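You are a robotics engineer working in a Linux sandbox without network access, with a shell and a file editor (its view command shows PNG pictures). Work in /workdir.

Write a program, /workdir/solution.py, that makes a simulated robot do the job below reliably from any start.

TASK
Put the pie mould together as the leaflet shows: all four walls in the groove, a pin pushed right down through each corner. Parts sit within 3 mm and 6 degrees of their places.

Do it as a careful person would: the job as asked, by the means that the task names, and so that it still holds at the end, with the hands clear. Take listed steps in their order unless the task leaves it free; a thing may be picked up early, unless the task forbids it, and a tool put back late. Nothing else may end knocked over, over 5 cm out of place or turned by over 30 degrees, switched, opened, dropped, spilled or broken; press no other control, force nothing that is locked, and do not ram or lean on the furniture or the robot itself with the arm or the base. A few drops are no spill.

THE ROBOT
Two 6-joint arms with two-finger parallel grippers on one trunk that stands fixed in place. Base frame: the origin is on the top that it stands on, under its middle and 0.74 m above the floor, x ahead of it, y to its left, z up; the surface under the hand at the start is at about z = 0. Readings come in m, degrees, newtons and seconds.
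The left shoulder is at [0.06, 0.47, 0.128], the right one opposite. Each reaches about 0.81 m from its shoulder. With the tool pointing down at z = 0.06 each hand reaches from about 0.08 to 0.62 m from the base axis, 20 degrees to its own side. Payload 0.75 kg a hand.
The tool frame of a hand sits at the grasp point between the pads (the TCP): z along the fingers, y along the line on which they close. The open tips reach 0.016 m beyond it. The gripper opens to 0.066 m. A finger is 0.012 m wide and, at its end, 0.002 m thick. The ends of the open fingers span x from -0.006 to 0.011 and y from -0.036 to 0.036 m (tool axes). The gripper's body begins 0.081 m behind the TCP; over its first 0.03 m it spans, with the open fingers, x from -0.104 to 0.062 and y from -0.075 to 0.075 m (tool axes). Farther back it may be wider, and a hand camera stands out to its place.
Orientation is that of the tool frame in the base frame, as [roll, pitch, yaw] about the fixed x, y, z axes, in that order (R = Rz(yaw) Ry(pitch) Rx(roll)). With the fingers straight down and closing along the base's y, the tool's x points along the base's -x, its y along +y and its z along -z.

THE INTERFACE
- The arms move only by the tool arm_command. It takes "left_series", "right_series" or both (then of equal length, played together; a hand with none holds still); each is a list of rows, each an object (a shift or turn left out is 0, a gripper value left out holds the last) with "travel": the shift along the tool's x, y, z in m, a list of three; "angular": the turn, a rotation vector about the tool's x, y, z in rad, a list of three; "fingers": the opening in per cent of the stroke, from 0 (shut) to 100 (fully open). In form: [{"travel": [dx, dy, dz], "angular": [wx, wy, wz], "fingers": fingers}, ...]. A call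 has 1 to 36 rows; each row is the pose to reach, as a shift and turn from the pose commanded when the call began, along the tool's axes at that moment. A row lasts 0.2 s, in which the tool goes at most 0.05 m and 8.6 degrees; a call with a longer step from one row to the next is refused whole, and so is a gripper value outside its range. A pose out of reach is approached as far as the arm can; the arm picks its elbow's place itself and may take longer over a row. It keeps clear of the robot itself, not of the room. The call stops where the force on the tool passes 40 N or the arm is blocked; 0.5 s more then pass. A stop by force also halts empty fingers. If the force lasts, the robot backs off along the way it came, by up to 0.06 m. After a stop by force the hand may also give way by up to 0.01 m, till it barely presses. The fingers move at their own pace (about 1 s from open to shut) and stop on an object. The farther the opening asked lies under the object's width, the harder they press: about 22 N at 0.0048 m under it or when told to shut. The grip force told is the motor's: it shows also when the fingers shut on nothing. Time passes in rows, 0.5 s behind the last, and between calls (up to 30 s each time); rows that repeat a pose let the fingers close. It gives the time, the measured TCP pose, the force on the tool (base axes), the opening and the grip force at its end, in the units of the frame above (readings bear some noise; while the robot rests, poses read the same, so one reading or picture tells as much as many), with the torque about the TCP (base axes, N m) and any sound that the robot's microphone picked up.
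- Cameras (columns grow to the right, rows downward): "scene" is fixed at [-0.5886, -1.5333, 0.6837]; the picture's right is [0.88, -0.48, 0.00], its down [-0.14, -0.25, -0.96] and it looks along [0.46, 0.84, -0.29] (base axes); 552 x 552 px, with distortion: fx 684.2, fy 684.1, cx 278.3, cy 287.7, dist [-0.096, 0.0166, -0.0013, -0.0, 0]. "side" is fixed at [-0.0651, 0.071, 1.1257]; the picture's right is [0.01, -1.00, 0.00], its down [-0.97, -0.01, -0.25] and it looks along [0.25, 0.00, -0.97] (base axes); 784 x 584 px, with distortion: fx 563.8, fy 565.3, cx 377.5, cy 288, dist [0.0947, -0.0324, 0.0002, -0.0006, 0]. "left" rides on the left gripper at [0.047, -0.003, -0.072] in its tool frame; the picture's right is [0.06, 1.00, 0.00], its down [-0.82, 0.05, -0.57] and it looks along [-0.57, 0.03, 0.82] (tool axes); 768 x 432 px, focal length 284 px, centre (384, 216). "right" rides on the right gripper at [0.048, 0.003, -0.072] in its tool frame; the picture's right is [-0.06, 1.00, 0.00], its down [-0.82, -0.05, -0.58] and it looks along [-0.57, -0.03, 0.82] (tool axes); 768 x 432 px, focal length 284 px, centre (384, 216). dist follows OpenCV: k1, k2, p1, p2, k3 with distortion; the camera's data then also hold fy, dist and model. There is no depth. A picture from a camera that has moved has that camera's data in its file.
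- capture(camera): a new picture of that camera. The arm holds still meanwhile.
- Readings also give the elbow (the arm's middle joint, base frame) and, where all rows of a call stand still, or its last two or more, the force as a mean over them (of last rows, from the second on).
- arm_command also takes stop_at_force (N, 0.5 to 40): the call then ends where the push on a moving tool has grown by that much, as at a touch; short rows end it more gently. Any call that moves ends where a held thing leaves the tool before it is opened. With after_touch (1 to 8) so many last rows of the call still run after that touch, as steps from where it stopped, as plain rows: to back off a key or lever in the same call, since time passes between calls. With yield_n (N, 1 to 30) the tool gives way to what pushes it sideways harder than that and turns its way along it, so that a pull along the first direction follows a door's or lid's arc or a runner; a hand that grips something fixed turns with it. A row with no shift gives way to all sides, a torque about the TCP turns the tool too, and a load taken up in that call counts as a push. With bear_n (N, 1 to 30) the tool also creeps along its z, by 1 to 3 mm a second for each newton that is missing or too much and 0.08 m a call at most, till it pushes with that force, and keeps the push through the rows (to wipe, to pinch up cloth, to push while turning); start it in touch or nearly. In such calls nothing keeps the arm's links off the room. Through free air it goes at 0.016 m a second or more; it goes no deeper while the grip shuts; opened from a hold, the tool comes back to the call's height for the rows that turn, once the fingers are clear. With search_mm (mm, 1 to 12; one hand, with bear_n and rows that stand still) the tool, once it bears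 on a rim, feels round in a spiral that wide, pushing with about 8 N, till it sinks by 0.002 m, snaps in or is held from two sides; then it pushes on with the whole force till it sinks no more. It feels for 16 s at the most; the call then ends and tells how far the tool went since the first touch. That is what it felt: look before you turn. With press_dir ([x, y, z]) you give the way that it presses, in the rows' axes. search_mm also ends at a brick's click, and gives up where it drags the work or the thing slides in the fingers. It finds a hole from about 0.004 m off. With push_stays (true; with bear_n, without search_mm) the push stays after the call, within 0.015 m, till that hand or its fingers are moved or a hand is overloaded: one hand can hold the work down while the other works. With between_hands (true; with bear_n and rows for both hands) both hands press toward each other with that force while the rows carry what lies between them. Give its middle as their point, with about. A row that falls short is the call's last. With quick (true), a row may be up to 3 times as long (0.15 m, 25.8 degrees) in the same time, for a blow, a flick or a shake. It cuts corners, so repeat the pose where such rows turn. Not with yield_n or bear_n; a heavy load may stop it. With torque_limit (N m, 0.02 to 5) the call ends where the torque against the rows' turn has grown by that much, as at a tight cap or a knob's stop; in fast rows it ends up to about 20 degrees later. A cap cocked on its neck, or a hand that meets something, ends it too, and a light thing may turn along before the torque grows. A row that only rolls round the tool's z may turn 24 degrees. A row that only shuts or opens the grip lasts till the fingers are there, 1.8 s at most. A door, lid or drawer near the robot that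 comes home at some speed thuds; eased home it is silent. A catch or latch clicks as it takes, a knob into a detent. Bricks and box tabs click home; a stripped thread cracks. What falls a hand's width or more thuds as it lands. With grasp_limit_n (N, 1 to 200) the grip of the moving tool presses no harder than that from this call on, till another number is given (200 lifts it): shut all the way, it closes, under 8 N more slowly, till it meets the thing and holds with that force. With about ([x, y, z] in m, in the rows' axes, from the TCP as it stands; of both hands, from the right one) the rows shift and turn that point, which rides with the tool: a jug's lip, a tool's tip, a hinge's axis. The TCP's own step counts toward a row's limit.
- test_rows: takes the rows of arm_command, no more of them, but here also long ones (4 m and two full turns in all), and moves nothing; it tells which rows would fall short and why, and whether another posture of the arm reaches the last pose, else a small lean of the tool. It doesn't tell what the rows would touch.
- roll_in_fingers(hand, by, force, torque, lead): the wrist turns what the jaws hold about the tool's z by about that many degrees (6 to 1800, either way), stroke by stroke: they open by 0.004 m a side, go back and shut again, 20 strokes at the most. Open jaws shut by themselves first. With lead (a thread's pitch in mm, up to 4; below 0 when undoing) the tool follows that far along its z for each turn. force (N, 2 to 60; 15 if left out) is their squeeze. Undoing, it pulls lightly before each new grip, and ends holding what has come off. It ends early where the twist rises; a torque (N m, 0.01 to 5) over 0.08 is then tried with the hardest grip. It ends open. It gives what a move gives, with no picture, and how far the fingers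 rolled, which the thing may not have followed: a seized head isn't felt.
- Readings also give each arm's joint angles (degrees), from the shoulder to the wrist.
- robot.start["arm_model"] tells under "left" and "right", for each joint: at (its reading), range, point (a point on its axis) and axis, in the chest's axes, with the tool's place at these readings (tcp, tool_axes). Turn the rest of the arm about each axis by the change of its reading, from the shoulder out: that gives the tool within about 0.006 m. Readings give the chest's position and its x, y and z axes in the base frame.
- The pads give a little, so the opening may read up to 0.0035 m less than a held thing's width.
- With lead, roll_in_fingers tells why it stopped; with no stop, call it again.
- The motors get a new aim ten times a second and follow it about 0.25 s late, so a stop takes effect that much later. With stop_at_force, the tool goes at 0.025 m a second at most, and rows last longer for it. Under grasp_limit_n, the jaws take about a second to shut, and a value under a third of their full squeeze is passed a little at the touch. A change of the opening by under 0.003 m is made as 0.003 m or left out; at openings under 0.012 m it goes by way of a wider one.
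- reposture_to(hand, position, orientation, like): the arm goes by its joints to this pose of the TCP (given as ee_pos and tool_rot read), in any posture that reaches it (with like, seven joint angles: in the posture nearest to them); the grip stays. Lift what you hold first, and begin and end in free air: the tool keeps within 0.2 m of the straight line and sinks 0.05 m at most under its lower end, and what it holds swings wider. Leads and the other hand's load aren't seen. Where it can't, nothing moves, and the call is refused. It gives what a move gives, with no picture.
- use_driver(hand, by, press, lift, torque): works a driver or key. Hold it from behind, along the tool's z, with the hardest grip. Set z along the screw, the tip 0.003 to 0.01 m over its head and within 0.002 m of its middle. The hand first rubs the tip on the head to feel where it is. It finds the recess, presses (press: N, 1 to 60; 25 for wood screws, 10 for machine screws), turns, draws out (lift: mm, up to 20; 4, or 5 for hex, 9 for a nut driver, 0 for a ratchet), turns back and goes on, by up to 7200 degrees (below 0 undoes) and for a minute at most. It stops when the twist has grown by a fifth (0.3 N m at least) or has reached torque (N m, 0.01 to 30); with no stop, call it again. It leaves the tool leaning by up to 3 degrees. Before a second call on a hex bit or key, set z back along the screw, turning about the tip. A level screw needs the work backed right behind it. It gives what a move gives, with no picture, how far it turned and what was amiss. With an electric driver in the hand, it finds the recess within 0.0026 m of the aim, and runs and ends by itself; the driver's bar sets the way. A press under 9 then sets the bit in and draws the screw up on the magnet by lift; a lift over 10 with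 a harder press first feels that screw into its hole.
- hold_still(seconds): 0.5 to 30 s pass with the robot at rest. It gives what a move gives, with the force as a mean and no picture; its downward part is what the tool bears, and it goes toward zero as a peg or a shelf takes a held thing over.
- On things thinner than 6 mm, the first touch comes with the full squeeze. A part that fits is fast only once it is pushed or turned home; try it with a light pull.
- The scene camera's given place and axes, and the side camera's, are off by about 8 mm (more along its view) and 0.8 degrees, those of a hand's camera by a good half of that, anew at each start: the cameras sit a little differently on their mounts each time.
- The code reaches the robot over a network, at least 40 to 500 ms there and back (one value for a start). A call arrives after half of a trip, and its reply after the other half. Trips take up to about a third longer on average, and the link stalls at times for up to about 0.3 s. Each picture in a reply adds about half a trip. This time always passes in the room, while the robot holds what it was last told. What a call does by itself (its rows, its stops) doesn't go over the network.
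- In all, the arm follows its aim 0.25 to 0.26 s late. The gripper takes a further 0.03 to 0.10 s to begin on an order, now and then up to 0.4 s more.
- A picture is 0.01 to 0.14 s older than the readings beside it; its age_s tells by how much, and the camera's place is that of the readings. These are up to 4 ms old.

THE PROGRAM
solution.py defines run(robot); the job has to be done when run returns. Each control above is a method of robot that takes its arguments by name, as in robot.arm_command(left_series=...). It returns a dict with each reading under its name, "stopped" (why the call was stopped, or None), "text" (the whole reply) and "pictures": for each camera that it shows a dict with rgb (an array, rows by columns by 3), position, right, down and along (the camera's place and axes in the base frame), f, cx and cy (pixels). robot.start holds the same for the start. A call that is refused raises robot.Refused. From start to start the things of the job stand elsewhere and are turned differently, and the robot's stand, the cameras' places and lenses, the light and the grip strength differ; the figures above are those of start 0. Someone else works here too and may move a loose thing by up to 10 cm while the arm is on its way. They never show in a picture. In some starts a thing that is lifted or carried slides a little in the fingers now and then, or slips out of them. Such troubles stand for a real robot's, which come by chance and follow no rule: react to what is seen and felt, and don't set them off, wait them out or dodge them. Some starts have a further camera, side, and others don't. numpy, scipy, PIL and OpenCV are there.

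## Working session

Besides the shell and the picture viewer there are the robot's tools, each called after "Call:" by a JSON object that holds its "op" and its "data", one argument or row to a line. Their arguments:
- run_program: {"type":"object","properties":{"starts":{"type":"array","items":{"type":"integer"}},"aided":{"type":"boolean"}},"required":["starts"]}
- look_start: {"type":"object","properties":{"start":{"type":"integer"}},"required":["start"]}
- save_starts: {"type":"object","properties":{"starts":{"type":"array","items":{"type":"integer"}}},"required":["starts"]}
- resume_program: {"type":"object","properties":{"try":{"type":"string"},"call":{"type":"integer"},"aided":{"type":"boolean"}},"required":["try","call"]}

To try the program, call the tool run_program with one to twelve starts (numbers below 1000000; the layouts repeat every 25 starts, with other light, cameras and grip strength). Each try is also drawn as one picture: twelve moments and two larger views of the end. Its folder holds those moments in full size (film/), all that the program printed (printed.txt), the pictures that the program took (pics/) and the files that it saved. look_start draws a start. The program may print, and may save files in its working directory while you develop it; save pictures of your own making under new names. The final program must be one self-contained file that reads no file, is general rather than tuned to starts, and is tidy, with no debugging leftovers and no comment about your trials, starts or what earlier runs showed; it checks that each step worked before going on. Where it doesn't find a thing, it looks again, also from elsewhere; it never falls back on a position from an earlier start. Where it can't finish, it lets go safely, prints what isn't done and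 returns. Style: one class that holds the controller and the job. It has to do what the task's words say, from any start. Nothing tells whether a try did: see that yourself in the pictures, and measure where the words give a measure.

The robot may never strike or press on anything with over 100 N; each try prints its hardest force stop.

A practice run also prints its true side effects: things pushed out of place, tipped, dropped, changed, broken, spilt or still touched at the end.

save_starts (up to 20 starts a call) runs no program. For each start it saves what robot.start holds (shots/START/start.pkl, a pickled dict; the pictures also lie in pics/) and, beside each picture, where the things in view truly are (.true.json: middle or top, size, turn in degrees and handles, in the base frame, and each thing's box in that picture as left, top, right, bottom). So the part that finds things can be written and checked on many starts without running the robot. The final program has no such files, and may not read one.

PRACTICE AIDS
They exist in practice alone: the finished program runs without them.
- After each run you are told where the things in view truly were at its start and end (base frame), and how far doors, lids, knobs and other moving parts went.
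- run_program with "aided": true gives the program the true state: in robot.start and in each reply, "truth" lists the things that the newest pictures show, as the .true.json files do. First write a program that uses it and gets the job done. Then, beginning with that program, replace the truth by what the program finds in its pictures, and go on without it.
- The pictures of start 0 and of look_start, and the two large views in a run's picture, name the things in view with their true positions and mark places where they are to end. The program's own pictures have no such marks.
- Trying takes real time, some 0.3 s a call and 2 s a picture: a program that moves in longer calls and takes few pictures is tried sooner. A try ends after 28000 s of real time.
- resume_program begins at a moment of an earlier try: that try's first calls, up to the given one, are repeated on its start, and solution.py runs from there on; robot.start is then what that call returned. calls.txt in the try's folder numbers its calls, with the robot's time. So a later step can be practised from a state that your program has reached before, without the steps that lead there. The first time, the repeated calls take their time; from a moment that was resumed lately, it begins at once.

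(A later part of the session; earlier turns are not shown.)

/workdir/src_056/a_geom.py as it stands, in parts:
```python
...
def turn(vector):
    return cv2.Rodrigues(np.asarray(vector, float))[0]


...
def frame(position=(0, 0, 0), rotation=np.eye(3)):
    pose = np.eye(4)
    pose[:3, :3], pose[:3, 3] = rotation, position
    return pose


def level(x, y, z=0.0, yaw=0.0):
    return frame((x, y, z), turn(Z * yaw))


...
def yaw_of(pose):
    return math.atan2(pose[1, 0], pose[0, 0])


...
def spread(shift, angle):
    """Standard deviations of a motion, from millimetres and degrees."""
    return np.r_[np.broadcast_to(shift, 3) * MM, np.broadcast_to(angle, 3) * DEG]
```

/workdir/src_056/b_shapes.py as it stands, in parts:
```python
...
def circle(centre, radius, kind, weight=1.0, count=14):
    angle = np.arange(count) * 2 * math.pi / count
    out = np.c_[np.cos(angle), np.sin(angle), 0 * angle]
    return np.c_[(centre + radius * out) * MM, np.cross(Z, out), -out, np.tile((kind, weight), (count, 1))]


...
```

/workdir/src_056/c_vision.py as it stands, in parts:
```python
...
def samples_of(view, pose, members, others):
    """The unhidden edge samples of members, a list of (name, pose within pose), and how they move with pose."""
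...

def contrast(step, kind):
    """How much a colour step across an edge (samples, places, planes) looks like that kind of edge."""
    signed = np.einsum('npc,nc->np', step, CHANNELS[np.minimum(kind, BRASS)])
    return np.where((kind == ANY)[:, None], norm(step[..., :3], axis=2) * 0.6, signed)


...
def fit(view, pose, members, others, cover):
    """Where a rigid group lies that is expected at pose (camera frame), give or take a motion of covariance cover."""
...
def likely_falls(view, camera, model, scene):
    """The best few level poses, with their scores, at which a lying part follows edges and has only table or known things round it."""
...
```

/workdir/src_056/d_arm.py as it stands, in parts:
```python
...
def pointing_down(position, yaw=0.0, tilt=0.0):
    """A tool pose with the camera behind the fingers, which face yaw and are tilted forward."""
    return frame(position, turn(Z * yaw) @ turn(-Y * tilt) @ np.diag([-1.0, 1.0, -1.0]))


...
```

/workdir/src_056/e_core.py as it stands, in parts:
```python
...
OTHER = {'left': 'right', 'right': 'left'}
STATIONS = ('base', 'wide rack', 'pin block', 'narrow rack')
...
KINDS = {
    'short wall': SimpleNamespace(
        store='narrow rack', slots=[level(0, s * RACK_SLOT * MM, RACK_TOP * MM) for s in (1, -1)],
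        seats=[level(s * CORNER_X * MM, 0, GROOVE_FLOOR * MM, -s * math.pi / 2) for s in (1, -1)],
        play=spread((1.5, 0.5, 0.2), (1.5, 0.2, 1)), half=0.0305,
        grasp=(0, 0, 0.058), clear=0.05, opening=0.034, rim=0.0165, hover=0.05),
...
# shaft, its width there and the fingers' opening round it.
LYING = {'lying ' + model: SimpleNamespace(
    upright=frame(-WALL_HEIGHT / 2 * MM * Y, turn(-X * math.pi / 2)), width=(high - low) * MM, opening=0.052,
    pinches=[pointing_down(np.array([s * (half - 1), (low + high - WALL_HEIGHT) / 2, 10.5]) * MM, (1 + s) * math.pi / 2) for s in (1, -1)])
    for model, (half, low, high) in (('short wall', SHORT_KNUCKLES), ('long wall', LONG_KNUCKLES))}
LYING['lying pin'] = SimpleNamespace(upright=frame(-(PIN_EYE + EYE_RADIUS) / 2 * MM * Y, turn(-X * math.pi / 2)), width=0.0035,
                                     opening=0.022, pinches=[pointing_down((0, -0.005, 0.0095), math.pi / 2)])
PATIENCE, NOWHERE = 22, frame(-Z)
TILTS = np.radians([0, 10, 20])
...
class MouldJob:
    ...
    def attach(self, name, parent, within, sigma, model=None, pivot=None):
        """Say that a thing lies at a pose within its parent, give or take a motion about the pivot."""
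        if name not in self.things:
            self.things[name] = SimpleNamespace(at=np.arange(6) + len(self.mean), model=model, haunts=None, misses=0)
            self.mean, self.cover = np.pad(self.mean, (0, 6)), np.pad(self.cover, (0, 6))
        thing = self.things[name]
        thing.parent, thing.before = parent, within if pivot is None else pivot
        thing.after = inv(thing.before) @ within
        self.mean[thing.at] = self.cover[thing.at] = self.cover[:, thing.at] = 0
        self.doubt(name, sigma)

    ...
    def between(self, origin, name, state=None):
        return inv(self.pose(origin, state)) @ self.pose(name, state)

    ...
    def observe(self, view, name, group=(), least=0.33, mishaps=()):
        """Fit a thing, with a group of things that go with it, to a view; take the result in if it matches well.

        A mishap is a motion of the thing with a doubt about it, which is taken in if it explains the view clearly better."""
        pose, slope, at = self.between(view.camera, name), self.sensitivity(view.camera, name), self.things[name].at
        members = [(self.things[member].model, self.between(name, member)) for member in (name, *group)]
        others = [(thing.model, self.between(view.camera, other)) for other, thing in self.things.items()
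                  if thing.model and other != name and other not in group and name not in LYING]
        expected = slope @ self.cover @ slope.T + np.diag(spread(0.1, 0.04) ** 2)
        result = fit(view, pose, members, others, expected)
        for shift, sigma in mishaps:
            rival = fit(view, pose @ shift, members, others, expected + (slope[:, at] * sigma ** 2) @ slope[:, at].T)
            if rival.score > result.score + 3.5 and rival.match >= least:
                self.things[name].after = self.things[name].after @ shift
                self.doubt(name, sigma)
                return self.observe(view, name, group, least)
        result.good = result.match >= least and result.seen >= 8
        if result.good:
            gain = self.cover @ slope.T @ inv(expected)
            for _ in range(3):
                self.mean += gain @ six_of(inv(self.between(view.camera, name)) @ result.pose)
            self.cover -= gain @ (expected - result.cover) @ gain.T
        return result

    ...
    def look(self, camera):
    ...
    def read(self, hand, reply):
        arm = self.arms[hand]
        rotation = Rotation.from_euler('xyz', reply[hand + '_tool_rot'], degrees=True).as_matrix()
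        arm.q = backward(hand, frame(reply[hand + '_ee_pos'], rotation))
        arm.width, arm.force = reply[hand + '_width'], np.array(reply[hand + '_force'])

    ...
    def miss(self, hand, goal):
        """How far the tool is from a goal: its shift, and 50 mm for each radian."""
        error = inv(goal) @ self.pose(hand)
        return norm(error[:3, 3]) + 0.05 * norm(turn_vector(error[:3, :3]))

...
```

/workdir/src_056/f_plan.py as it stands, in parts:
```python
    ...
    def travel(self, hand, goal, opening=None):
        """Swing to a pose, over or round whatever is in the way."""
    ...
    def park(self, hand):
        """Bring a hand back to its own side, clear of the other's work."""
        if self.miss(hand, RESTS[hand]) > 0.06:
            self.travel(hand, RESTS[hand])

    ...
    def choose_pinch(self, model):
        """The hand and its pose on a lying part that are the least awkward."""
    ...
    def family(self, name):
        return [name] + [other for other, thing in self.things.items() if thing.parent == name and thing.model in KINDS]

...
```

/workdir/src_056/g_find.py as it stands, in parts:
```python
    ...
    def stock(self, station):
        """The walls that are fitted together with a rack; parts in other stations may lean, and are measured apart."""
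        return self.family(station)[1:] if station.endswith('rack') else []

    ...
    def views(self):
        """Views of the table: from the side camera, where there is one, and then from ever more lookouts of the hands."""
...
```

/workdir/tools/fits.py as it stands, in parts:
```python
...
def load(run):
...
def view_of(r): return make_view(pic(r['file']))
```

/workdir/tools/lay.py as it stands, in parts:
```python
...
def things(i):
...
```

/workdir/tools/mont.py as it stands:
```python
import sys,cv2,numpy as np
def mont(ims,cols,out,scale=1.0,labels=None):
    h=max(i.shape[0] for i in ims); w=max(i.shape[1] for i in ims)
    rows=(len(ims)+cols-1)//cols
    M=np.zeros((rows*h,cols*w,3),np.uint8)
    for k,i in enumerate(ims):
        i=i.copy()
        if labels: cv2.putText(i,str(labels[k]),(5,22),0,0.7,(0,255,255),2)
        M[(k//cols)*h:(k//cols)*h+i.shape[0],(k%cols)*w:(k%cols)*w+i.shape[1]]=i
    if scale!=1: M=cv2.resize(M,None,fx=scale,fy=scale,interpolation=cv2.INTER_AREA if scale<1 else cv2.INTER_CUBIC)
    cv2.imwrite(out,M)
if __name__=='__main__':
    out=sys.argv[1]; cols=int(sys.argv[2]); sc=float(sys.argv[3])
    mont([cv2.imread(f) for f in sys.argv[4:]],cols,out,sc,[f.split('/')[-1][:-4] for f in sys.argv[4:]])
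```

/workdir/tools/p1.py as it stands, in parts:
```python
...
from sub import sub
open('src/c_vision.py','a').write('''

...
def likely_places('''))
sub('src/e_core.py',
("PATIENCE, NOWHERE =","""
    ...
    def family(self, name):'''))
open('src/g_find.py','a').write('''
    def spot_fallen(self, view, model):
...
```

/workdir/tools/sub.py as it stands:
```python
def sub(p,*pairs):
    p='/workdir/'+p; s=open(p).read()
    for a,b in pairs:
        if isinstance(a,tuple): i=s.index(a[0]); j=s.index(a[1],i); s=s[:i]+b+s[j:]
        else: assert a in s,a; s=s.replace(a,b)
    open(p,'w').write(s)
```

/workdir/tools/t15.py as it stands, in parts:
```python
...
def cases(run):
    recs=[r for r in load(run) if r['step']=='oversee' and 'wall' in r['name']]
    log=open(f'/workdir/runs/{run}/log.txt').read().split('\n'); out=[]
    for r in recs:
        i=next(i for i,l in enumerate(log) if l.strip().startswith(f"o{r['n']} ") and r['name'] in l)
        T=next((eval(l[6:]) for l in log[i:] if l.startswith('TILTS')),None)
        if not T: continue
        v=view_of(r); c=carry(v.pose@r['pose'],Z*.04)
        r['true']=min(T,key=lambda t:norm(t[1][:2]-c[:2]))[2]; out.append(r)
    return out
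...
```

```bash
cd /workdir && cat src/d_arm.py; cat tools/xl5.py; cat tools/rsum.py; cat tools/rec.sh; cat tools/fits.py; cat tools/devsol.py
```

```text
# ---------------------------------------------------------------- the arms

SHOULDERS = {'left': np.array([0.06, 0.47, 0.128]), 'right': np.array([0.06, -0.47, 0.128])}
UPPER_ARM, FOREARM, HAND_LENGTH = np.array([0.06, 0, 0.3]), 0.3, 0.1997


def forward(hand, q):
    """The tool's pose for six joint angles."""
    upper = turn(Z * q[0]) @ turn(Y * q[1])
    elbow = frame(SHOULDERS[hand] + upper @ UPPER_ARM, upper @ turn(Y * q[2]))
    wrist = elbow @ frame(Z * FOREARM, turn(Z * q[3]) @ turn(Y * q[4]))
    return wrist @ level(0, 0, HAND_LENGTH, q[5])


def backward(hand, pose):
    """The joint angles for a tool pose, elbow up and wrist bent down; the nearest stretch if it is out of reach."""
    wrist = pose[:3, 3] - HAND_LENGTH * pose[:3, 2] - SHOULDERS[hand]
    span, upper, crook = norm(wrist), norm(UPPER_ARM), math.atan2(UPPER_ARM[0], UPPER_ARM[2])
    bend = math.acos(np.clip((span ** 2 - upper ** 2 - FOREARM ** 2) / (2 * upper * FOREARM), -1, 1))
    lean = math.atan2(norm(wrist[:2]), wrist[2]) - math.atan2(FOREARM * math.sin(bend), upper + FOREARM * math.cos(bend))
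    waist = math.atan2(wrist[1], wrist[0])
    rest = (turn(Z * waist) @ turn(Y * (lean + bend))).T @ pose[:3, :3]
    return np.array([waist, lean - crook, bend + crook, math.atan2(rest[1, 2], rest[0, 2]),
                     math.acos(np.clip(rest[2, 2], -1, 1)), math.atan2(rest[2, 1], -rest[2, 0])])


def friction_band(hand, q):
    """How far each joint's aim may differ from its angle before it moves; the shoulder's grows with the reach."""
    reach = norm((forward(hand, q)[:3, 3] - SHOULDERS[hand])[:2])
    return np.radians([0.25, 0.05 + 1.25 * reach, 0.45, 0.08, 0.06, 0.2])


def eased(steps):
    """Shares of a way in about that many even steps, with a gentle end."""
    sizes = np.r_[np.ones(int(steps) + 1), 0.6, 0.25]
    return np.cumsum(sizes) / sizes.sum()


def rows_between(hand, start, end):
    """Joint angles from start (left out) to end, in the fewest steps that each fit into one row of a call."""
    for count in itertools.count(2):
        steps = np.linspace(start, start + wrap(end - start), count)
        poses = np.array([forward(hand, q) for q in steps])
        motions = np.array([six_of(pose) for pose in inv(poses[:-1]) @ poses[1:]])
        if norm(motions[:, :3], axis=1).max() < 0.042 and norm(motions[:, 3:], axis=1).max() < 7.2 * DEG:
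            return steps[1:]


def plan_error(pose, goal, point):
    """How a pose differs from a goal as seen from above: the shift of a point of it, and 50 mm for each radian."""
    return np.r_[(carry(pose, point) - carry(goal, point))[:2], 0.05 * turn_vector(pose[:3, :3] @ goal[:3, :3].T)[2]]


def pointing_down(position, yaw=0.0, tilt=0.0):
    """A tool pose with the camera behind the fingers, which face yaw and are tilted forward."""
    return frame(position, turn(Z * yaw) @ turn(-Y * tilt) @ np.diag([-1.0, 1.0, -1.0]))


def hand_balls(opening):
    """Balls (centre and radius, tool frame) that hold the gripper and a margin round it."""
    half = opening / MM / 2
    sided = np.array([(3, half + 1, 10, 10), (0, half + 8, -15, 20), (0, half + 10, -45, 30), (2, 39, -91, 47)])
    middle = [(-85, 0, -118, 39), (40, 0, -88, 32), (0, 0, -150, 65), (0, 0, -210, 66)]
    return np.vstack([sided, sided * (1, -1, 1, 1), middle]) * MM


def crowding(poses, balls, obstacles):
    """For each pose, a cost for how deep its balls reach into obstacles, each a pose, a box and a rounding."""
    centres = np.einsum('...ij,mj->...mi', poses[..., :3, :3], balls[:, :3]) + poses[..., None, :3, 3]
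    cost = np.zeros(poses.shape[:-2])
    for pose, (low, high), rounding in obstacles:
        local = carry(inv(pose), centres)
        depth = balls[:, 3] + rounding - norm(local - np.clip(local, low, high), axis=-1)
        cost += (np.maximum(depth.max(-1), 0) / (10 * MM)) ** 2
    return cost


def strain(hand, poses):
    """For each tool pose, a cost that passes 1 near full stretch, the waist or the roll's end, or with the elbow far out."""
    wrist = poses[..., :3, 3] - HAND_LENGTH * poses[..., :3, 2] - SHOULDERS[hand]
    span, radius = norm(wrist, axis=-1), norm(wrist[..., :2], axis=-1)
    facing = -poses[..., :2, 0] / norm(poses[..., :2, 0], axis=-1, keepdims=True)
    roll = np.arccos(np.clip((facing * wrist[..., :2]).sum(-1) / radius, -1, 1))
    opening = np.arccos(np.clip((span ** 2 + UPPER_ARM @ UPPER_ARM - FOREARM ** 2) / (2 * span * norm(UPPER_ARM)), -1, 1))
    lean = np.arctan2(radius, wrist[..., 2]) - opening - math.atan2(UPPER_ARM[0], UPPER_ARM[2])
    elbow = np.abs(SHOULDERS[hand][1] + UPPER_ARM[2] * np.sin(lean) * wrist[..., 1] / radius)
    excess = np.array([(span - 0.55) / 0.025, (0.13 - radius) / 0.03, (elbow - 0.62) / 0.02,
                       (roll / DEG - 135) / 15, (roll / DEG - 164) / 2.5])
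    return (np.maximum(excess, 0) ** 2).sum(0) + 0.03 * roll


ROBOT_PARTS = [(frame(), (-0.1 * Z, 0.04 * Z), 0.054), (frame((0.011, 0, 0.06), turn(-20 * DEG * Y)), (0 * Z, 0.7 * Z), 0.028),
               *[(frame(shoulder * (1, 1, 0)), (0 * Z, 0.14 * Z), 0.05) for shoulder in SHOULDERS.values()]]
from dv import *
from lay import things as lay_things
def put_stations(s,L,sig=.3):
    t=lay_things(L)
    for n,k in (('base','mould base'),('narrow rack',)*2,('wide rack',)*2,('pin block',)*2):
        if k in t: p=level(*t[k][0]['centre'][:2],0,t[k][0]['yaw']*DEG)
        else:
            w={'pin block':'corner pin','wide rack':'long mould wall','narrow rack':'short mould wall'}[k]
            q=np.array([x['centre'][:2] for x in t[w]]); p=level(*q.mean(0),0,t[w][0]['yaw']*DEG)
        s.attach(n,None,p,STATION_ERROR*sig,n)
    for m,k in KINDS.items():
        for i,slot in enumerate(k.slots): s.attach(f'{m} {i}',k.store,slot,k.play,m)
    if 'leaflet' in t and 'leaflet' in SHAPES:
        x=t['leaflet'][0]; s.attach('leaflet',None,level(*x['centre'][:2],0,x['yaw']*DEG),STATION_ERROR*.1,'leaflet')
    s.hands={m:'left' if s.pose(k.store)[1,3]>0 else 'right' for m,k in KINDS.items()}
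class Fake:
    def __init__(s,i): s.start=pickle.load(open(f'/workdir/shots/{i}/start.pkl','rb'))
class Counted:
    def __init__(s,r): s.r=r; s.calls=0; s.start=r.start; s.Refused=r.Refused; s.last=None
    def __getattr__(s,k):
        f=getattr(s.r,k)
        def g(**a): s.calls+=1; s.last=f(**a); return s.last
        return g
class Dev(MouldJob):
    n=0; quiet=False; step=''
    def __init__(s,robot): MouldJob.__init__(s,Counted(robot) if hasattr(robot,'Refused') else robot)
    def command(s,*a,**k):
        r=MouldJob.command(s,*a,**k)
        q=s.arms[a[0]].q; s.elbow=max(getattr(s,'elbow',(0,)),(round(abs(SHOULDERS[a[0]][1]+.3*math.sin(q[1])*math.sin(q[0])),3),s.step,s.robot.calls))
        if 'leant' in s.robot.last['text']: s.log('LEANT',[l for l in s.robot.last['text'].split('\n') if 'leant' in l])
        if not r:
            t=s.robot.last['text']; s.log(f'HALT #{s.robot.calls}',s.robot.last['stopped'],[l[:400] for l in t.split('\n') if 'reach' in l])
        return r
    def observe(s,view,name,group=(),least=.33,mishaps=()):
        before=s.between(view.camera,name); t=time.time()
        slope=s.sensitivity(view.camera,name); rec=dict(cam=view.camera,at=view.pose[:3,3],name=name,pose=before,cover=slope@s.cover@slope.T+np.diag(spread(.1,.04)**2),step=s.step,parent=s.things[name].parent,
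            members=[(s.things[m].model,s.between(name,m)) for m in (name,*group)],others=[(t_.model,s.between(view.camera,o)) for o,t_ in s.things.items() if t_.model and o!=name and o not in group])
        s.depth=getattr(s,'depth',0)+1; r=MouldJob.observe(s,view,name,group,least,mishaps); s.depth-=1
        if s.depth: s.log('  MISHAP',name); return r
        rec.update(match=r.match,result=r.pose,n=getattr(view,'n',s.n+1)); pickle.dump(rec,open('fits.pkl','ab'))
        if not hasattr(view,'im'): s.n+=1; view.im=canvas(view); view.n=s.n
        members=[(s.things[m].model,s.between(name,m)) for m in (name,*group)]
        others=[(t_.model,s.between(view.camera,o)) for o,t_ in s.things.items() if t_.model and o!=name and o not in group]
        dots(view.im,view,r.pose,members,others); cv2.imwrite(f'o{view.n:03d}.jpg',view.im)
        s.log(f'  o{view.n} {view.camera[0]} {name} m {r.match:.2f} n {r.seen:.0f} |x| {norm(r.x):.1f} d',mm(six_of(inv(before)@r.pose)).round(1),'' if r.good else 'BAD')
        return r
    def log(s,*a): print(*a,file=open('log.txt','a'))
    def follow(s,hand,path,*a,**k):
        r=MouldJob.follow(s,hand,path,*a,**k); A=s.arms[hand]; P=forward(hand,A.q); G=forward(hand,path[-1])
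        s.log(f'    f {hand[0]} {len(path)} err',mm(np.r_[carry(P,Z*.08)-carry(G,Z*.08),turn_vector(P[:3,:3]@G[:3,:3].T)]).round(1),A.force,A.width,f'z {P[2,3]:.3f} e {A.q[2]/DEG:.0f}','' if r else 'STOP')
        return r
    def grip(s,hand,*a,**k):
        MouldJob.grip(s,hand,*a,**k); s.log('   grip',hand[0],a,s.arms[hand].width,s.arms[hand].force)
    def trim(s,h,goal,point,*a,**k):
        r=MouldJob.trim(s,h,goal,point,*a,**k); P=s.pose(h)
        s.log('   trim',mm(np.r_[carry(P,point)-carry(goal,point),turn_vector(P[:3,:3]@goal[:3,:3].T)]).round(1)); return r
    def inspect(s,hand,station,parts=(),*a,**k):
        r=MouldJob.inspect(s,hand,station,parts,*a,**k)
        for p in parts if station=='base' else ():
            s.log('REL',p,min((mm(s.offset(p,seat)).round(1) for seat in KINDS[s.things[p].model].seats),key=lambda e:norm(e[:2])))
        return r
    def enter_pin(s,hand,pin,seat):
        r=MouldJob.enter_pin(s,hand,pin,seat); s.log('ENTER',r,(s.between(pin,'mouth')[:3,3]*1000).round(1) if 'mouth' in s.things else ''); return r
    def measure_pin(s,hand,*b):
        pin=s.arms[hand].load; a=s.between(hand,pin); MouldJob.measure_pin(s,hand,*b); s.log('SWING',mm(six_of(inv(a)@s.between(hand,pin))).round(1))
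    def search(s,view,station,*a,**k):
        r=MouldJob.search(s,view,station,*a,**k)
        s.log('  search',view.camera[0],station,r and f'merit {r.merit:.2f} m {r.match:.2f} n {r.seen:.0f} at {(r.place[:2,3]*1000).round()} {yaw_of(r.place)/DEG:.0f}'); return r
    def spot_fallen(s,view,model):
        r=MouldJob.spot_fallen(s,view,model); s.log('  SPOT',view.camera[0],model,r,mm(six_of(s.pose(model))).round() if r else ''); return r
    def attempt(s,step,*a):
        def g(*a):
            try: step(*a)
            except Exception as e:
                s.log('!! SETBACK',e,f'#{s.robot.calls}'); s.truth('')
                if not isinstance(e,RuntimeError): import traceback; s.log(traceback.format_exc())
                raise
        return MouldJob.attempt(s,step if step==s.back_off else g,*a)
    def truth(s,name,c='side'):
        t=[(x['name'][:5],x['centre'],x['yaw'],x['tilt']) for x in s.robot.capture(camera=c).get('truth',[]) if name in x['name']] if 'truth' in s.robot.start else None; s.log('truth',name,t); return t
    def tilts(s):
        if 'truth' in s.robot.start:
            b=s.pose('base')[:2,3]
            s.log('TILTS',[(x['name'][:5],x['centre'],x['tilt']) for x in s.robot.capture(camera='side').get('truth',[]) if 'wall' in x['name'] and norm(x['centre'][:2]-b)<.12])
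def _trace(n):
    f=getattr(MouldJob,n)
    def g(s,*a,**k):
        if n in('put_back','lay_down') and not s.arms[a[0]].load: return
        s.step=n; s.log('>>',n,*[x for x in a if isinstance(x,(str,list))],f'#{s.robot.calls}'); r=f(s,*a,**k)
        if n in ('seat_wall','straighten','oversee'): s.tilts()
        if n in ('pick_up','hand_over'): s.look('scene'); s.log('DONE',n,s.robot.calls)
        return r
    setattr(Dev,n,g)
for _n in ('slide_base','fetch','seat_wall','seat_pin','straighten','put_back','oversee','find','lay_down','check_pin','draw','pick_up','hand_over'): _trace(_n)
import sys,glob,re
from summ import check
for d in sorted(glob.glob(f'/workdir/runs/{sys.argv[1]}*'),key=lambda d:int(d.split('start')[1])):
    L=open(d+'/log.txt').read().split('\n'); T=[l for l in L if l.startswith('truth')][-1]; T=eval(T[T.index('['):]) if '[' in T else []
    out=''; step=''
    for l in L:
        if l.startswith('FALLEN'): out+='\n   '+re.sub(r"[\[\]\(\)',]",'',l[7:])+':'
        if l.startswith('>>'):
            step=l.split()[1]
            if step in('slide_base','straighten','put_back','lay_down') and out: out+=' '+step[:5]
        if 'SPOT' in l: out+=' '+l.split()[1]+('+' if 'True' in l else '-')
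        m=re.match(r'  o(\d+) \w lying .* m ([\d.]+) n',l)
        if m: out+=f' {m[2][1:]}'+('x' if 'BAD' in l else '')
        if l.startswith('DONE'): out+=' '+l.split()[1].upper()[:4]
        if l.startswith('HALT') or l.startswith('LEANT'): out+=' '+l[:4]
        if l.startswith('!!') and 'slipped' not in l and not(step=='fetch' and 'to be seen' in l): out+=f' [{l[11:70]}]'
    print(d.split('start')[1],check(T),*[l[6:] for l in L if l.startswith('ELBOW')],out[:1100])
#!/bin/bash
# recovery part of a log
awk '/^FALLEN/{print} /^>> (pick_up|hand_over)/{p=1} /^>> (fetch|seat_|slide|oversee|straighten|park|lay|check)/{p=0} p' /workdir/runs/$1/log.txt | grep -v -E "^truth|^    f |o[0-9]+ . (base|wide rack|pin block|narrow rack)" | sed 's/  */ /g' | cut -c1-150
from dv import *
def load(run):
    recs=[]; f=open(f'/workdir/runs/{run}/fits.pkl','rb')
    while True:
        try: recs.append(pickle.load(f))
        except EOFError: break
    pics={}
    for j in glob.glob(f'/workdir/runs/{run}/pics/*.json'):
        if 'true' in j: continue
        d=json.load(open(j)); pics[j[:-5]+'.png']=np.array(d['position'])
    for r in recs:
        r['run']=run; r['file']=min((k for k in pics if r['cam'].split()[0] in k.split('/')[-1]),key=lambda k:norm(pics[k]-r['at']))
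    return recs
def view_of(r): return make_view(pic(r['file']))
import sys; sys.path.insert(0,'/workdir/tools')
from inj import *
def run(robot):
    s=Inj(robot)
    try: s.run()
    except SystemExit as e: print('EXIT',e); s.truth('','scene')
    s.truth('')
    s.log('ELBOW',s.elbow[0],*(s.elbow[1:] if s.elbow[0]>.65 else ()))
```

```bash
cd /workdir && grep -h ^FALLEN runs/05[56]*/log.txt | sed "s/[][(),']//g" | cut -c1-200; cat tools/dv.py | head -60; ls runs/056_start172 | head -5; cat tools/build.py
```

```text
FALLEN short 0.177 0.03 0.016 -155.0 88
FALLEN long  0.06 0.116 0.009 -170.0 84
FALLEN corne 0.129 0.017 0.018 -158.0 87
FALLEN short 0.015 0.139 0.006 22.0 90
FALLEN long  0.217 -0.086 0.019 76.0 90
FALLEN 
FALLEN short 0.109 -0.235 0.026 17.0 107
FALLEN short 0.168 0.044 0.017 -163.0 109
FALLEN 
FALLEN short 0.22 -0.369 0.01 82.0 98
FALLEN short 0.259 -0.171 0.01 60.0 88
FALLEN long  0.114 0.321 0.005 -135.0 85
import sys,json,pickle,time,glob,os
sys.path.insert(0,'/workdir/tools')
from mont import mont
from build import source
_src=source(); open('built_used.py','w').write(_src); exec(compile(_src,os.path.abspath('built_used.py'),'exec'))
np.set_printoptions(precision=2,suppress=True,linewidth=200)
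def pic(f):
    j=json.load(open(f[:-4]+'.json')); j['rgb']=cv2.imread(f)[...,::-1]; return j
def canvas(view,sc=2):
    im=np.clip(view.image[...,:3],0,255).astype('u1')[...,::-1].copy()
    im[view.blocked>0]=(im[view.blocked>0]*.7+(50,0,0)).astype('u1')
    return cv2.resize(im,None,fx=sc,fy=sc,interpolation=cv2.INTER_CUBIC)
def dots(im,view,pose,members,others,sc=2):
    s=samples_of(view,pose,members,others); o,c=find_edges(view,s,1.5)
    for u,oo,cc,v in zip(s.uv,o,c,in_sight(view,s.uv)):
        if v:
            u=(u+.5)*sc-.5
            cv2.circle(im,(int(u[0]*8),int(u[1]*8)),7,(0,255,0) if cc>.25 and abs(oo)<1 else (255,0,255),-1,cv2.LINE_AA,3)
    return im
def mm(six): return np.r_[six[:3]*1000,six[3:]/DEG].round(2)
def rpose(r,h): return frame(r[h+'_ee_pos'],Rotation.from_euler('xyz',r[h+'_tool_rot'],degrees=True).as_matrix())
built_used.py
calls.txt
film
film.png
fits.pkl
import glob,sys
def source(): return ''.join(open(f).read() for f in sorted(glob.glob('/workdir/src/[a-z]_*.py')))
if __name__=='__main__': open(sys.argv[1] if len(sys.argv)>1 else '/workdir/tools/built.py','w').write(source())
```

```bash
cd /workdir && cat > tools/p57.py <<'EOF'
import sys; sys.path.insert(0,'/workdir/tools')
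from sub import sub
sub('src/e_core.py',
("""        for shift, sigma in mishaps:
            rival = fit(view, pose @ shift, members, others, expected + (slope[:, at] * sigma ** 2) @ slope[:, at].T)
            if rival.score""",
"""        rivals = [fit(view, pose @ shift, members, others, expected + (slope[:, at] * sigma ** 2) @ slope[:, at].T) for shift, sigma in mishaps]
        for rival, (shift, sigma) in sorted(zip(rivals, mishaps), key=lambda pair: -pair[0].score):
            if rival.score"""),
("""    pinches=[pointing_down(np.array([s * (half - 1), (low + high - WALL_HEIGHT) / 2, 10.5]) * MM, (1 + s) * math.pi / 2) for s in (1, -1)])
""",
"""    pinches=[pointing_down(np.array([s * (half - 1), (low + high - WALL_HEIGHT) / 2, 0]) * MM, (1 + s) * math.pi / 2, tilt) @ inv(TIPS)
             for s in (1, -1) for tilt in np.radians([0, 20, -20])])
"""),
("""LYING = {'lying ' + model""","""TIPS = frame(10.5 * MM * Z)
LYING = {'lying ' + model"""),
("""pinches=[pointing_down((0, -0.005, 0.0095), math.pi / 2)])
""","""pinches=[pointing_down((0, -0.005, -0.001), math.pi / 2) @ inv(TIPS)])
LIES = [(level(0, 0, 0, quarter * math.pi / 2) @ frame(rotation=turn(20 * DEG * axis)), np.zeros(6))
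        for quarter in range(4) for axis in (0 * Z, X, -X, Y, -Y)]
"""),
("haunts=None, misses=0)","haunts=None, misses=0, fumbles=0)"),
)
sub('src/c_vision.py',
("""def contrast(step, kind):""",
'''def mask_edges(view, scene):
    """Block out what lies close to the edges of a scene."""
    found = samples_of(view, frame(), scene, [])
    for uv, scale in zip(found.uv, found.slope[:, 0, 0]):
        cv2.circle(view.blocked, uv.astype(int).tolist(), max(2, round(1.5 * MM * scale)), 1, -1)
    view.maps = None


def contrast(step, kind):'''))
s=open('src/g_find.py').read()
s=s[:s.index('    def spot_fallen')]+'''    def known_scene(self, view):
        """The stations and their parts, each with its pose as this view shows it."""
        for station in STATIONS:
            self.observe(view, station, self.stock(station), 0.45)
        return [(self.things[name].model, self.between(view.camera, name)) for station in STATIONS for name in self.family(station)]

    def spot_fallen(self, view, model):
        """Enter a lying part where it best fits the edges of a view that known things leave unexplained; tell whether it does."""
        scene = self.known_scene(view)
        camera, best = self.pose(view.camera), (0.8 if model == 'lying pin' else 1.15, None)
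        mask_edges(view, scene)
        for place, score in likely_falls(view, camera, model, scene):
            ray = inv(place)[:3] @ camera[:, 3]
            depth = np.r_[ray / ray[2], 0, 0, 0] * 0.015
            cover = np.diag(spread((4, 4, 0.5), (8, 8, 4)) ** 2) + np.outer(depth, depth)
            result = fit(view, inv(camera) @ place, [(model, frame())], [], cover)
            if score + result.match > best[0] and result.seen > 0.2 * SHAPES[model].edges[:, 10].sum():
                best = score + result.match, camera @ result.pose
        self.attach(model, None, NOWHERE if best[1] is None else best[1], np.zeros(6), model)
        return best[1] is not None

    def examine(self, hand, model):
        """Fit a lying part anew to a close view, whichever way it may be turned or propped; tell whether it is there."""
        view, pose = self.look(hand), self.pose(model)
        mask_edges(view, self.known_scene(view))
        self.attach(model, None, level(*pose[:3, 3], yaw_of(pose)), spread((12, 12, 10), 7))
        result = self.observe(view, model, least=0.38 if model == 'lying pin' else 0.45, mishaps=LIES[1:])
        return result.good and result.seen > 0.35 * SHAPES[model].edges[:, 10].sum()

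    def find_fallen(self, model):
        """Look the table over for a lying part, and make sure of it from close by; tell the hand above it and its pinch."""
        for view in itertools.islice(self.views(), 12):
            for attempt in range(5 if self.spot_fallen(view, model) else 0):
                hand, pinch, cost = self.choose_pinch(model)
                high, low = (frame(height * Z) @ self.pose(model) @ pinch for height in (0.13, 0.07))
                near = attempt and cost < 5 and min(self.miss(hand, high), self.miss(hand, low)) < 0.045
                if near and self.miss(hand, low) < 0.025:
                    return hand, pinch
                self.park(OTHER[hand])
                self.travel(hand, low if near else high, LYING[model].opening)
                if not self.examine(hand, model):
                    break
        raise RuntimeError(f'no {model} is to be seen within reach')
'''
open('src/g_find.py','w').write(s)
EOF
python tools/p57.py && cat > tools/t_ex.py <<'EOF'
import sys,re
from fits import *
for run in sys.argv[1:]:
    L=open(f'/workdir/runs/{run}/log.txt').read()
    print(run,[re.sub(r"[\[\]\(\)',]",'',l[7:]) for l in L.split('\n') if l.startswith('FALLEN')])
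    k=0; seen=set()
    for r in load(run):
        if not r['name'].startswith('lying') or r['cam'].startswith('side'): continue
        dist=norm(r['pose'][:3,3])
        v=view_of(r); cam=v.pose; W=cam@r['pose']
        key=(r['name'],tuple((W[:2,3]/.03).round()),round(v.pose[2,3]/.04))
        if v.pose[2,3]<.13 or key in seen: continue
        seen.add(key); k+=1
        if k>9: break
        scene=[(m,p) for m,p in r['others'] if m in (*STATIONS,*KINDS)]
        mask_edges(v,scene)
        P=inv(cam)@level(*W[:3,3],yaw_of(W)); C=np.diag(spread((12,12,10),7)**2)
        rs=[fit(v,P@s,r['members'],[],C) for s,_ in LIES]; b=max(rs,key=lambda x:x.score)
        B=cam@b.pose; T=SHAPES[r['name']].edges[:,10].sum()
        print(f" o{r['n']} {r['name'][6:11]} z{v.pose[2,3]:.2f} was {r['match']:.2f} | lvl {rs[0].match:.2f} best {b.match:.2f} f {b.seen/T:.2f} at {(B[:3,3]*1000).round()} y{yaw_of(B)/DEG:.0f} t{math.acos(B[2,2])/DEG:.0f}")
EOF
cd tools && python t_ex.py 055_start170 056_start171 056_start172 056_start173 056_start174 056_start175 056_start176
```

```text
055_start170 ['short 0.177 0.03 0.016 -155.0 88', 'long  0.06 0.116 0.009 -170.0 84', 'corne 0.129 0.017 0.018 -158.0 87']
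 o19 short z0.21 was 0.62 | lvl 0.61 best 0.61 f 0.96 at [169.  28.  22.] y24 t2
 o20 short z0.17 was 0.58 | lvl 0.58 best 0.58 f 0.91 at [171.  31.  23.] y24 t3
 o63 long  z0.25 was 0.75 | lvl 0.75 best 0.75 f 0.73 at [ 51. 110.   9.] y8 t6
 o64 long  z0.16 was 0.67 | lvl 0.69 best 0.69 f 0.73 at [ 54. 113.   7.] y9 t4
 o134 pin z0.22 was 0.51 | lvl 0.51 best 0.51 f 0.81 at [151.  16.   7.] y21 t1
 o135 pin z0.17 was 0.43 | lvl 0.42 best 0.46 f 0.81 at [147.  21.   6.] y22 t21
 o136 pin z0.13 was 0.43 | lvl 0.42 best 0.44 f 0.83 at [145.  22.   6.] y22 t19
056_start171 ['short 0.015 0.139 0.006 22.0 90', 'long  0.217 -0.086 0.019 76.0 90']
 o28 short z0.22 was 0.64 | lvl 0.64 best 0.64 f 1.00 at [  8. 151.  17.] y26 t2
 o29 short z0.17 was 0.54 | lvl 0.57 best 0.57 f 0.93 at [ 13. 151.  16.] y26 t2
 o73 long  z0.26 was 0.80 | lvl 0.80 best 0.80 f 0.86 at [227. -97.  23.] y76 t11
 o74 long  z0.19 was 0.77 | lvl 0.78 best 0.78 f 0.83 at [225. -94.  24.] y77 t10
 o75 long  z0.16 was 0.69 | lvl 0.68 best 0.67 f 0.79 at [224. -92.  24.] y77 t10
 o76 long  z0.14 was 0.66 | lvl 0.71 best 0.71 f 0.75 at [223. -93.  23.] y77 t11
056_start172 ['']
 o27 short z0.24 was 0.47 | lvl 0.45 best 0.45 f 0.80 at [123.  -9.  33.] y-110 t3
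 o28 short z0.23 was 0.41 | lvl 0.40 best 0.40 f 0.95 at [153. -29.  24.] y-111 t8
 o69 short z0.23 was 0.47 | lvl 0.45 best 0.45 f 0.93 at [ 165. -149.   37.] y74 t4
 o70 short z0.17 was 0.46 | lvl 0.41 best 0.41 f 0.91 at [ 158. -147.   30.] y74 t1
 o71 short z0.13 was 0.45 | lvl 0.40 best 0.46 f 0.72 at [ 157. -145.   33.] y78 t22
056_start173 ['short 0.109 -0.235 0.026 17.0 107']
 o30 short z0.22 was 0.45 | lvl 0.43 best 0.42 f 0.83 at [  94. -222.    1.] y-173 t26
 o31 short z0.17 was 0.31 | lvl 0.51 best 0.51 f 0.86 at [  94. -228.   25.] y-167 t18
 o39 short z0.24 was 0.57 | lvl 0.58 best 0.58 f 0.88 at [  94. -224.   25.] y-166 t17
 o40 short z0.17 was 0.38 | lvl 0.55 best 0.55 f 0.87 at [  95. -225.   29.] y-169 t21
 o41 short z0.13 was 0.27 | lvl 0.31 best 0.54 f 0.78 at [  97. -228.   30.] y-168 t24
 o101 short z0.25 was 0.53 | lvl 0.45 best 0.52 f 0.88 at [  94. -222.   27.] y-169 t19
056_start174 ['short 0.168 0.044 0.017 -163.0 109', '']
 o19 short z0.24 was 0.56 | lvl 0.57 best 0.59 f 0.77 at [166.  37.  24.] y15 t18
 o20 short z0.23 was 0.58 | lvl 0.53 best 0.63 f 0.73 at [172.  32.   9.] y17 t21
 o21 short z0.16 was 0.56 | lvl 0.40 best 0.54 f 0.70 at [172.  36.  19.] y17 t20
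 o80 long  z0.25 was 0.54 | lvl 0.46 best 0.54 f 0.53 at [165. -61.  19.] y-93 t13
 o81 long  z0.23 was 0.42 | lvl 0.50 best 0.53 f 0.62 at [170. -62.  23.] y85 t5
 o89 long  z0.17 was 0.39 | lvl 0.55 best 0.55 f 0.74 at [158. -77.  26.] y85 t3
 o121 long  z0.20 was 0.41 | lvl 0.48 best 0.46 f 0.72 at [161. -56.  24.] y88 t5
 o149 long  z0.26 was 0.45 | lvl 0.42 best 0.42 f 0.67 at [160. -69.  25.] y-93 t3
056_start175 ['short 0.22 -0.369 0.01 82.0 98']
 o29 short z0.20 was 0.59 | lvl 0.19 best 0.58 f 0.97 at [ 215. -371.   15.] y82 t9
 o30 short z0.22 was 0.63 | lvl 0.63 best 0.63 f 0.86 at [ 215. -371.   20.] y81 t7
 o31 short z0.16 was 0.51 | lvl 0.57 best 0.57 f 0.88 at [ 216. -376.   22.] y82 t10
 o32 short z0.13 was 0.46 | lvl 0.55 best 0.55 f 0.84 at [ 217. -378.   20.] y81 t11
 o41 short z0.21 was 0.60 | lvl 0.60 best 0.60 f 0.90 at [ 218. -371.   20.] y82 t8
 o42 short z0.15 was 0.46 | lvl 0.58 best 0.58 f 0.86 at [ 219. -375.   22.] y82 t11
056_start176 ['short 0.259 -0.171 0.01 60.0 88', 'long  0.114 0.321 0.005 -135.0 85']
 o19 short z0.24 was 0.56 | lvl 0.57 best 0.57 f 0.95 at [ 264. -189.   18.] y-121 t18
 o20 short z0.18 was 0.51 | lvl 0.54 best 0.54 f 0.92 at [ 267. -184.   18.] y-120 t13
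 o21 short z0.14 was 0.43 | lvl 0.46 best 0.46 f 0.89 at [ 267. -181.   16.] y-119 t11
 o51 long  z0.22 was 0.72 | lvl 0.71 best 0.71 f 0.78 at [115. 319.   8.] y-136 t8
 o52 long  z0.17 was 0.66 | lvl 0.67 best 0.67 f 0.77 at [115. 318.   7.] y-136 t4
 o77 long  z0.21 was 0.75 | lvl 0.70 best 0.70 f 0.85 at [255. 136.   9.] y-127 t4
 o78 long  z0.16 was 0.67 | lvl 0.70 best 0.70 f 0.80 at [255. 136.   9.] y-126 t4
 o87 long  z0.21 was 0.78 | lvl 0.78 best 0.78 f 0.86 at [264. 143.  11.] y-124 t7
```

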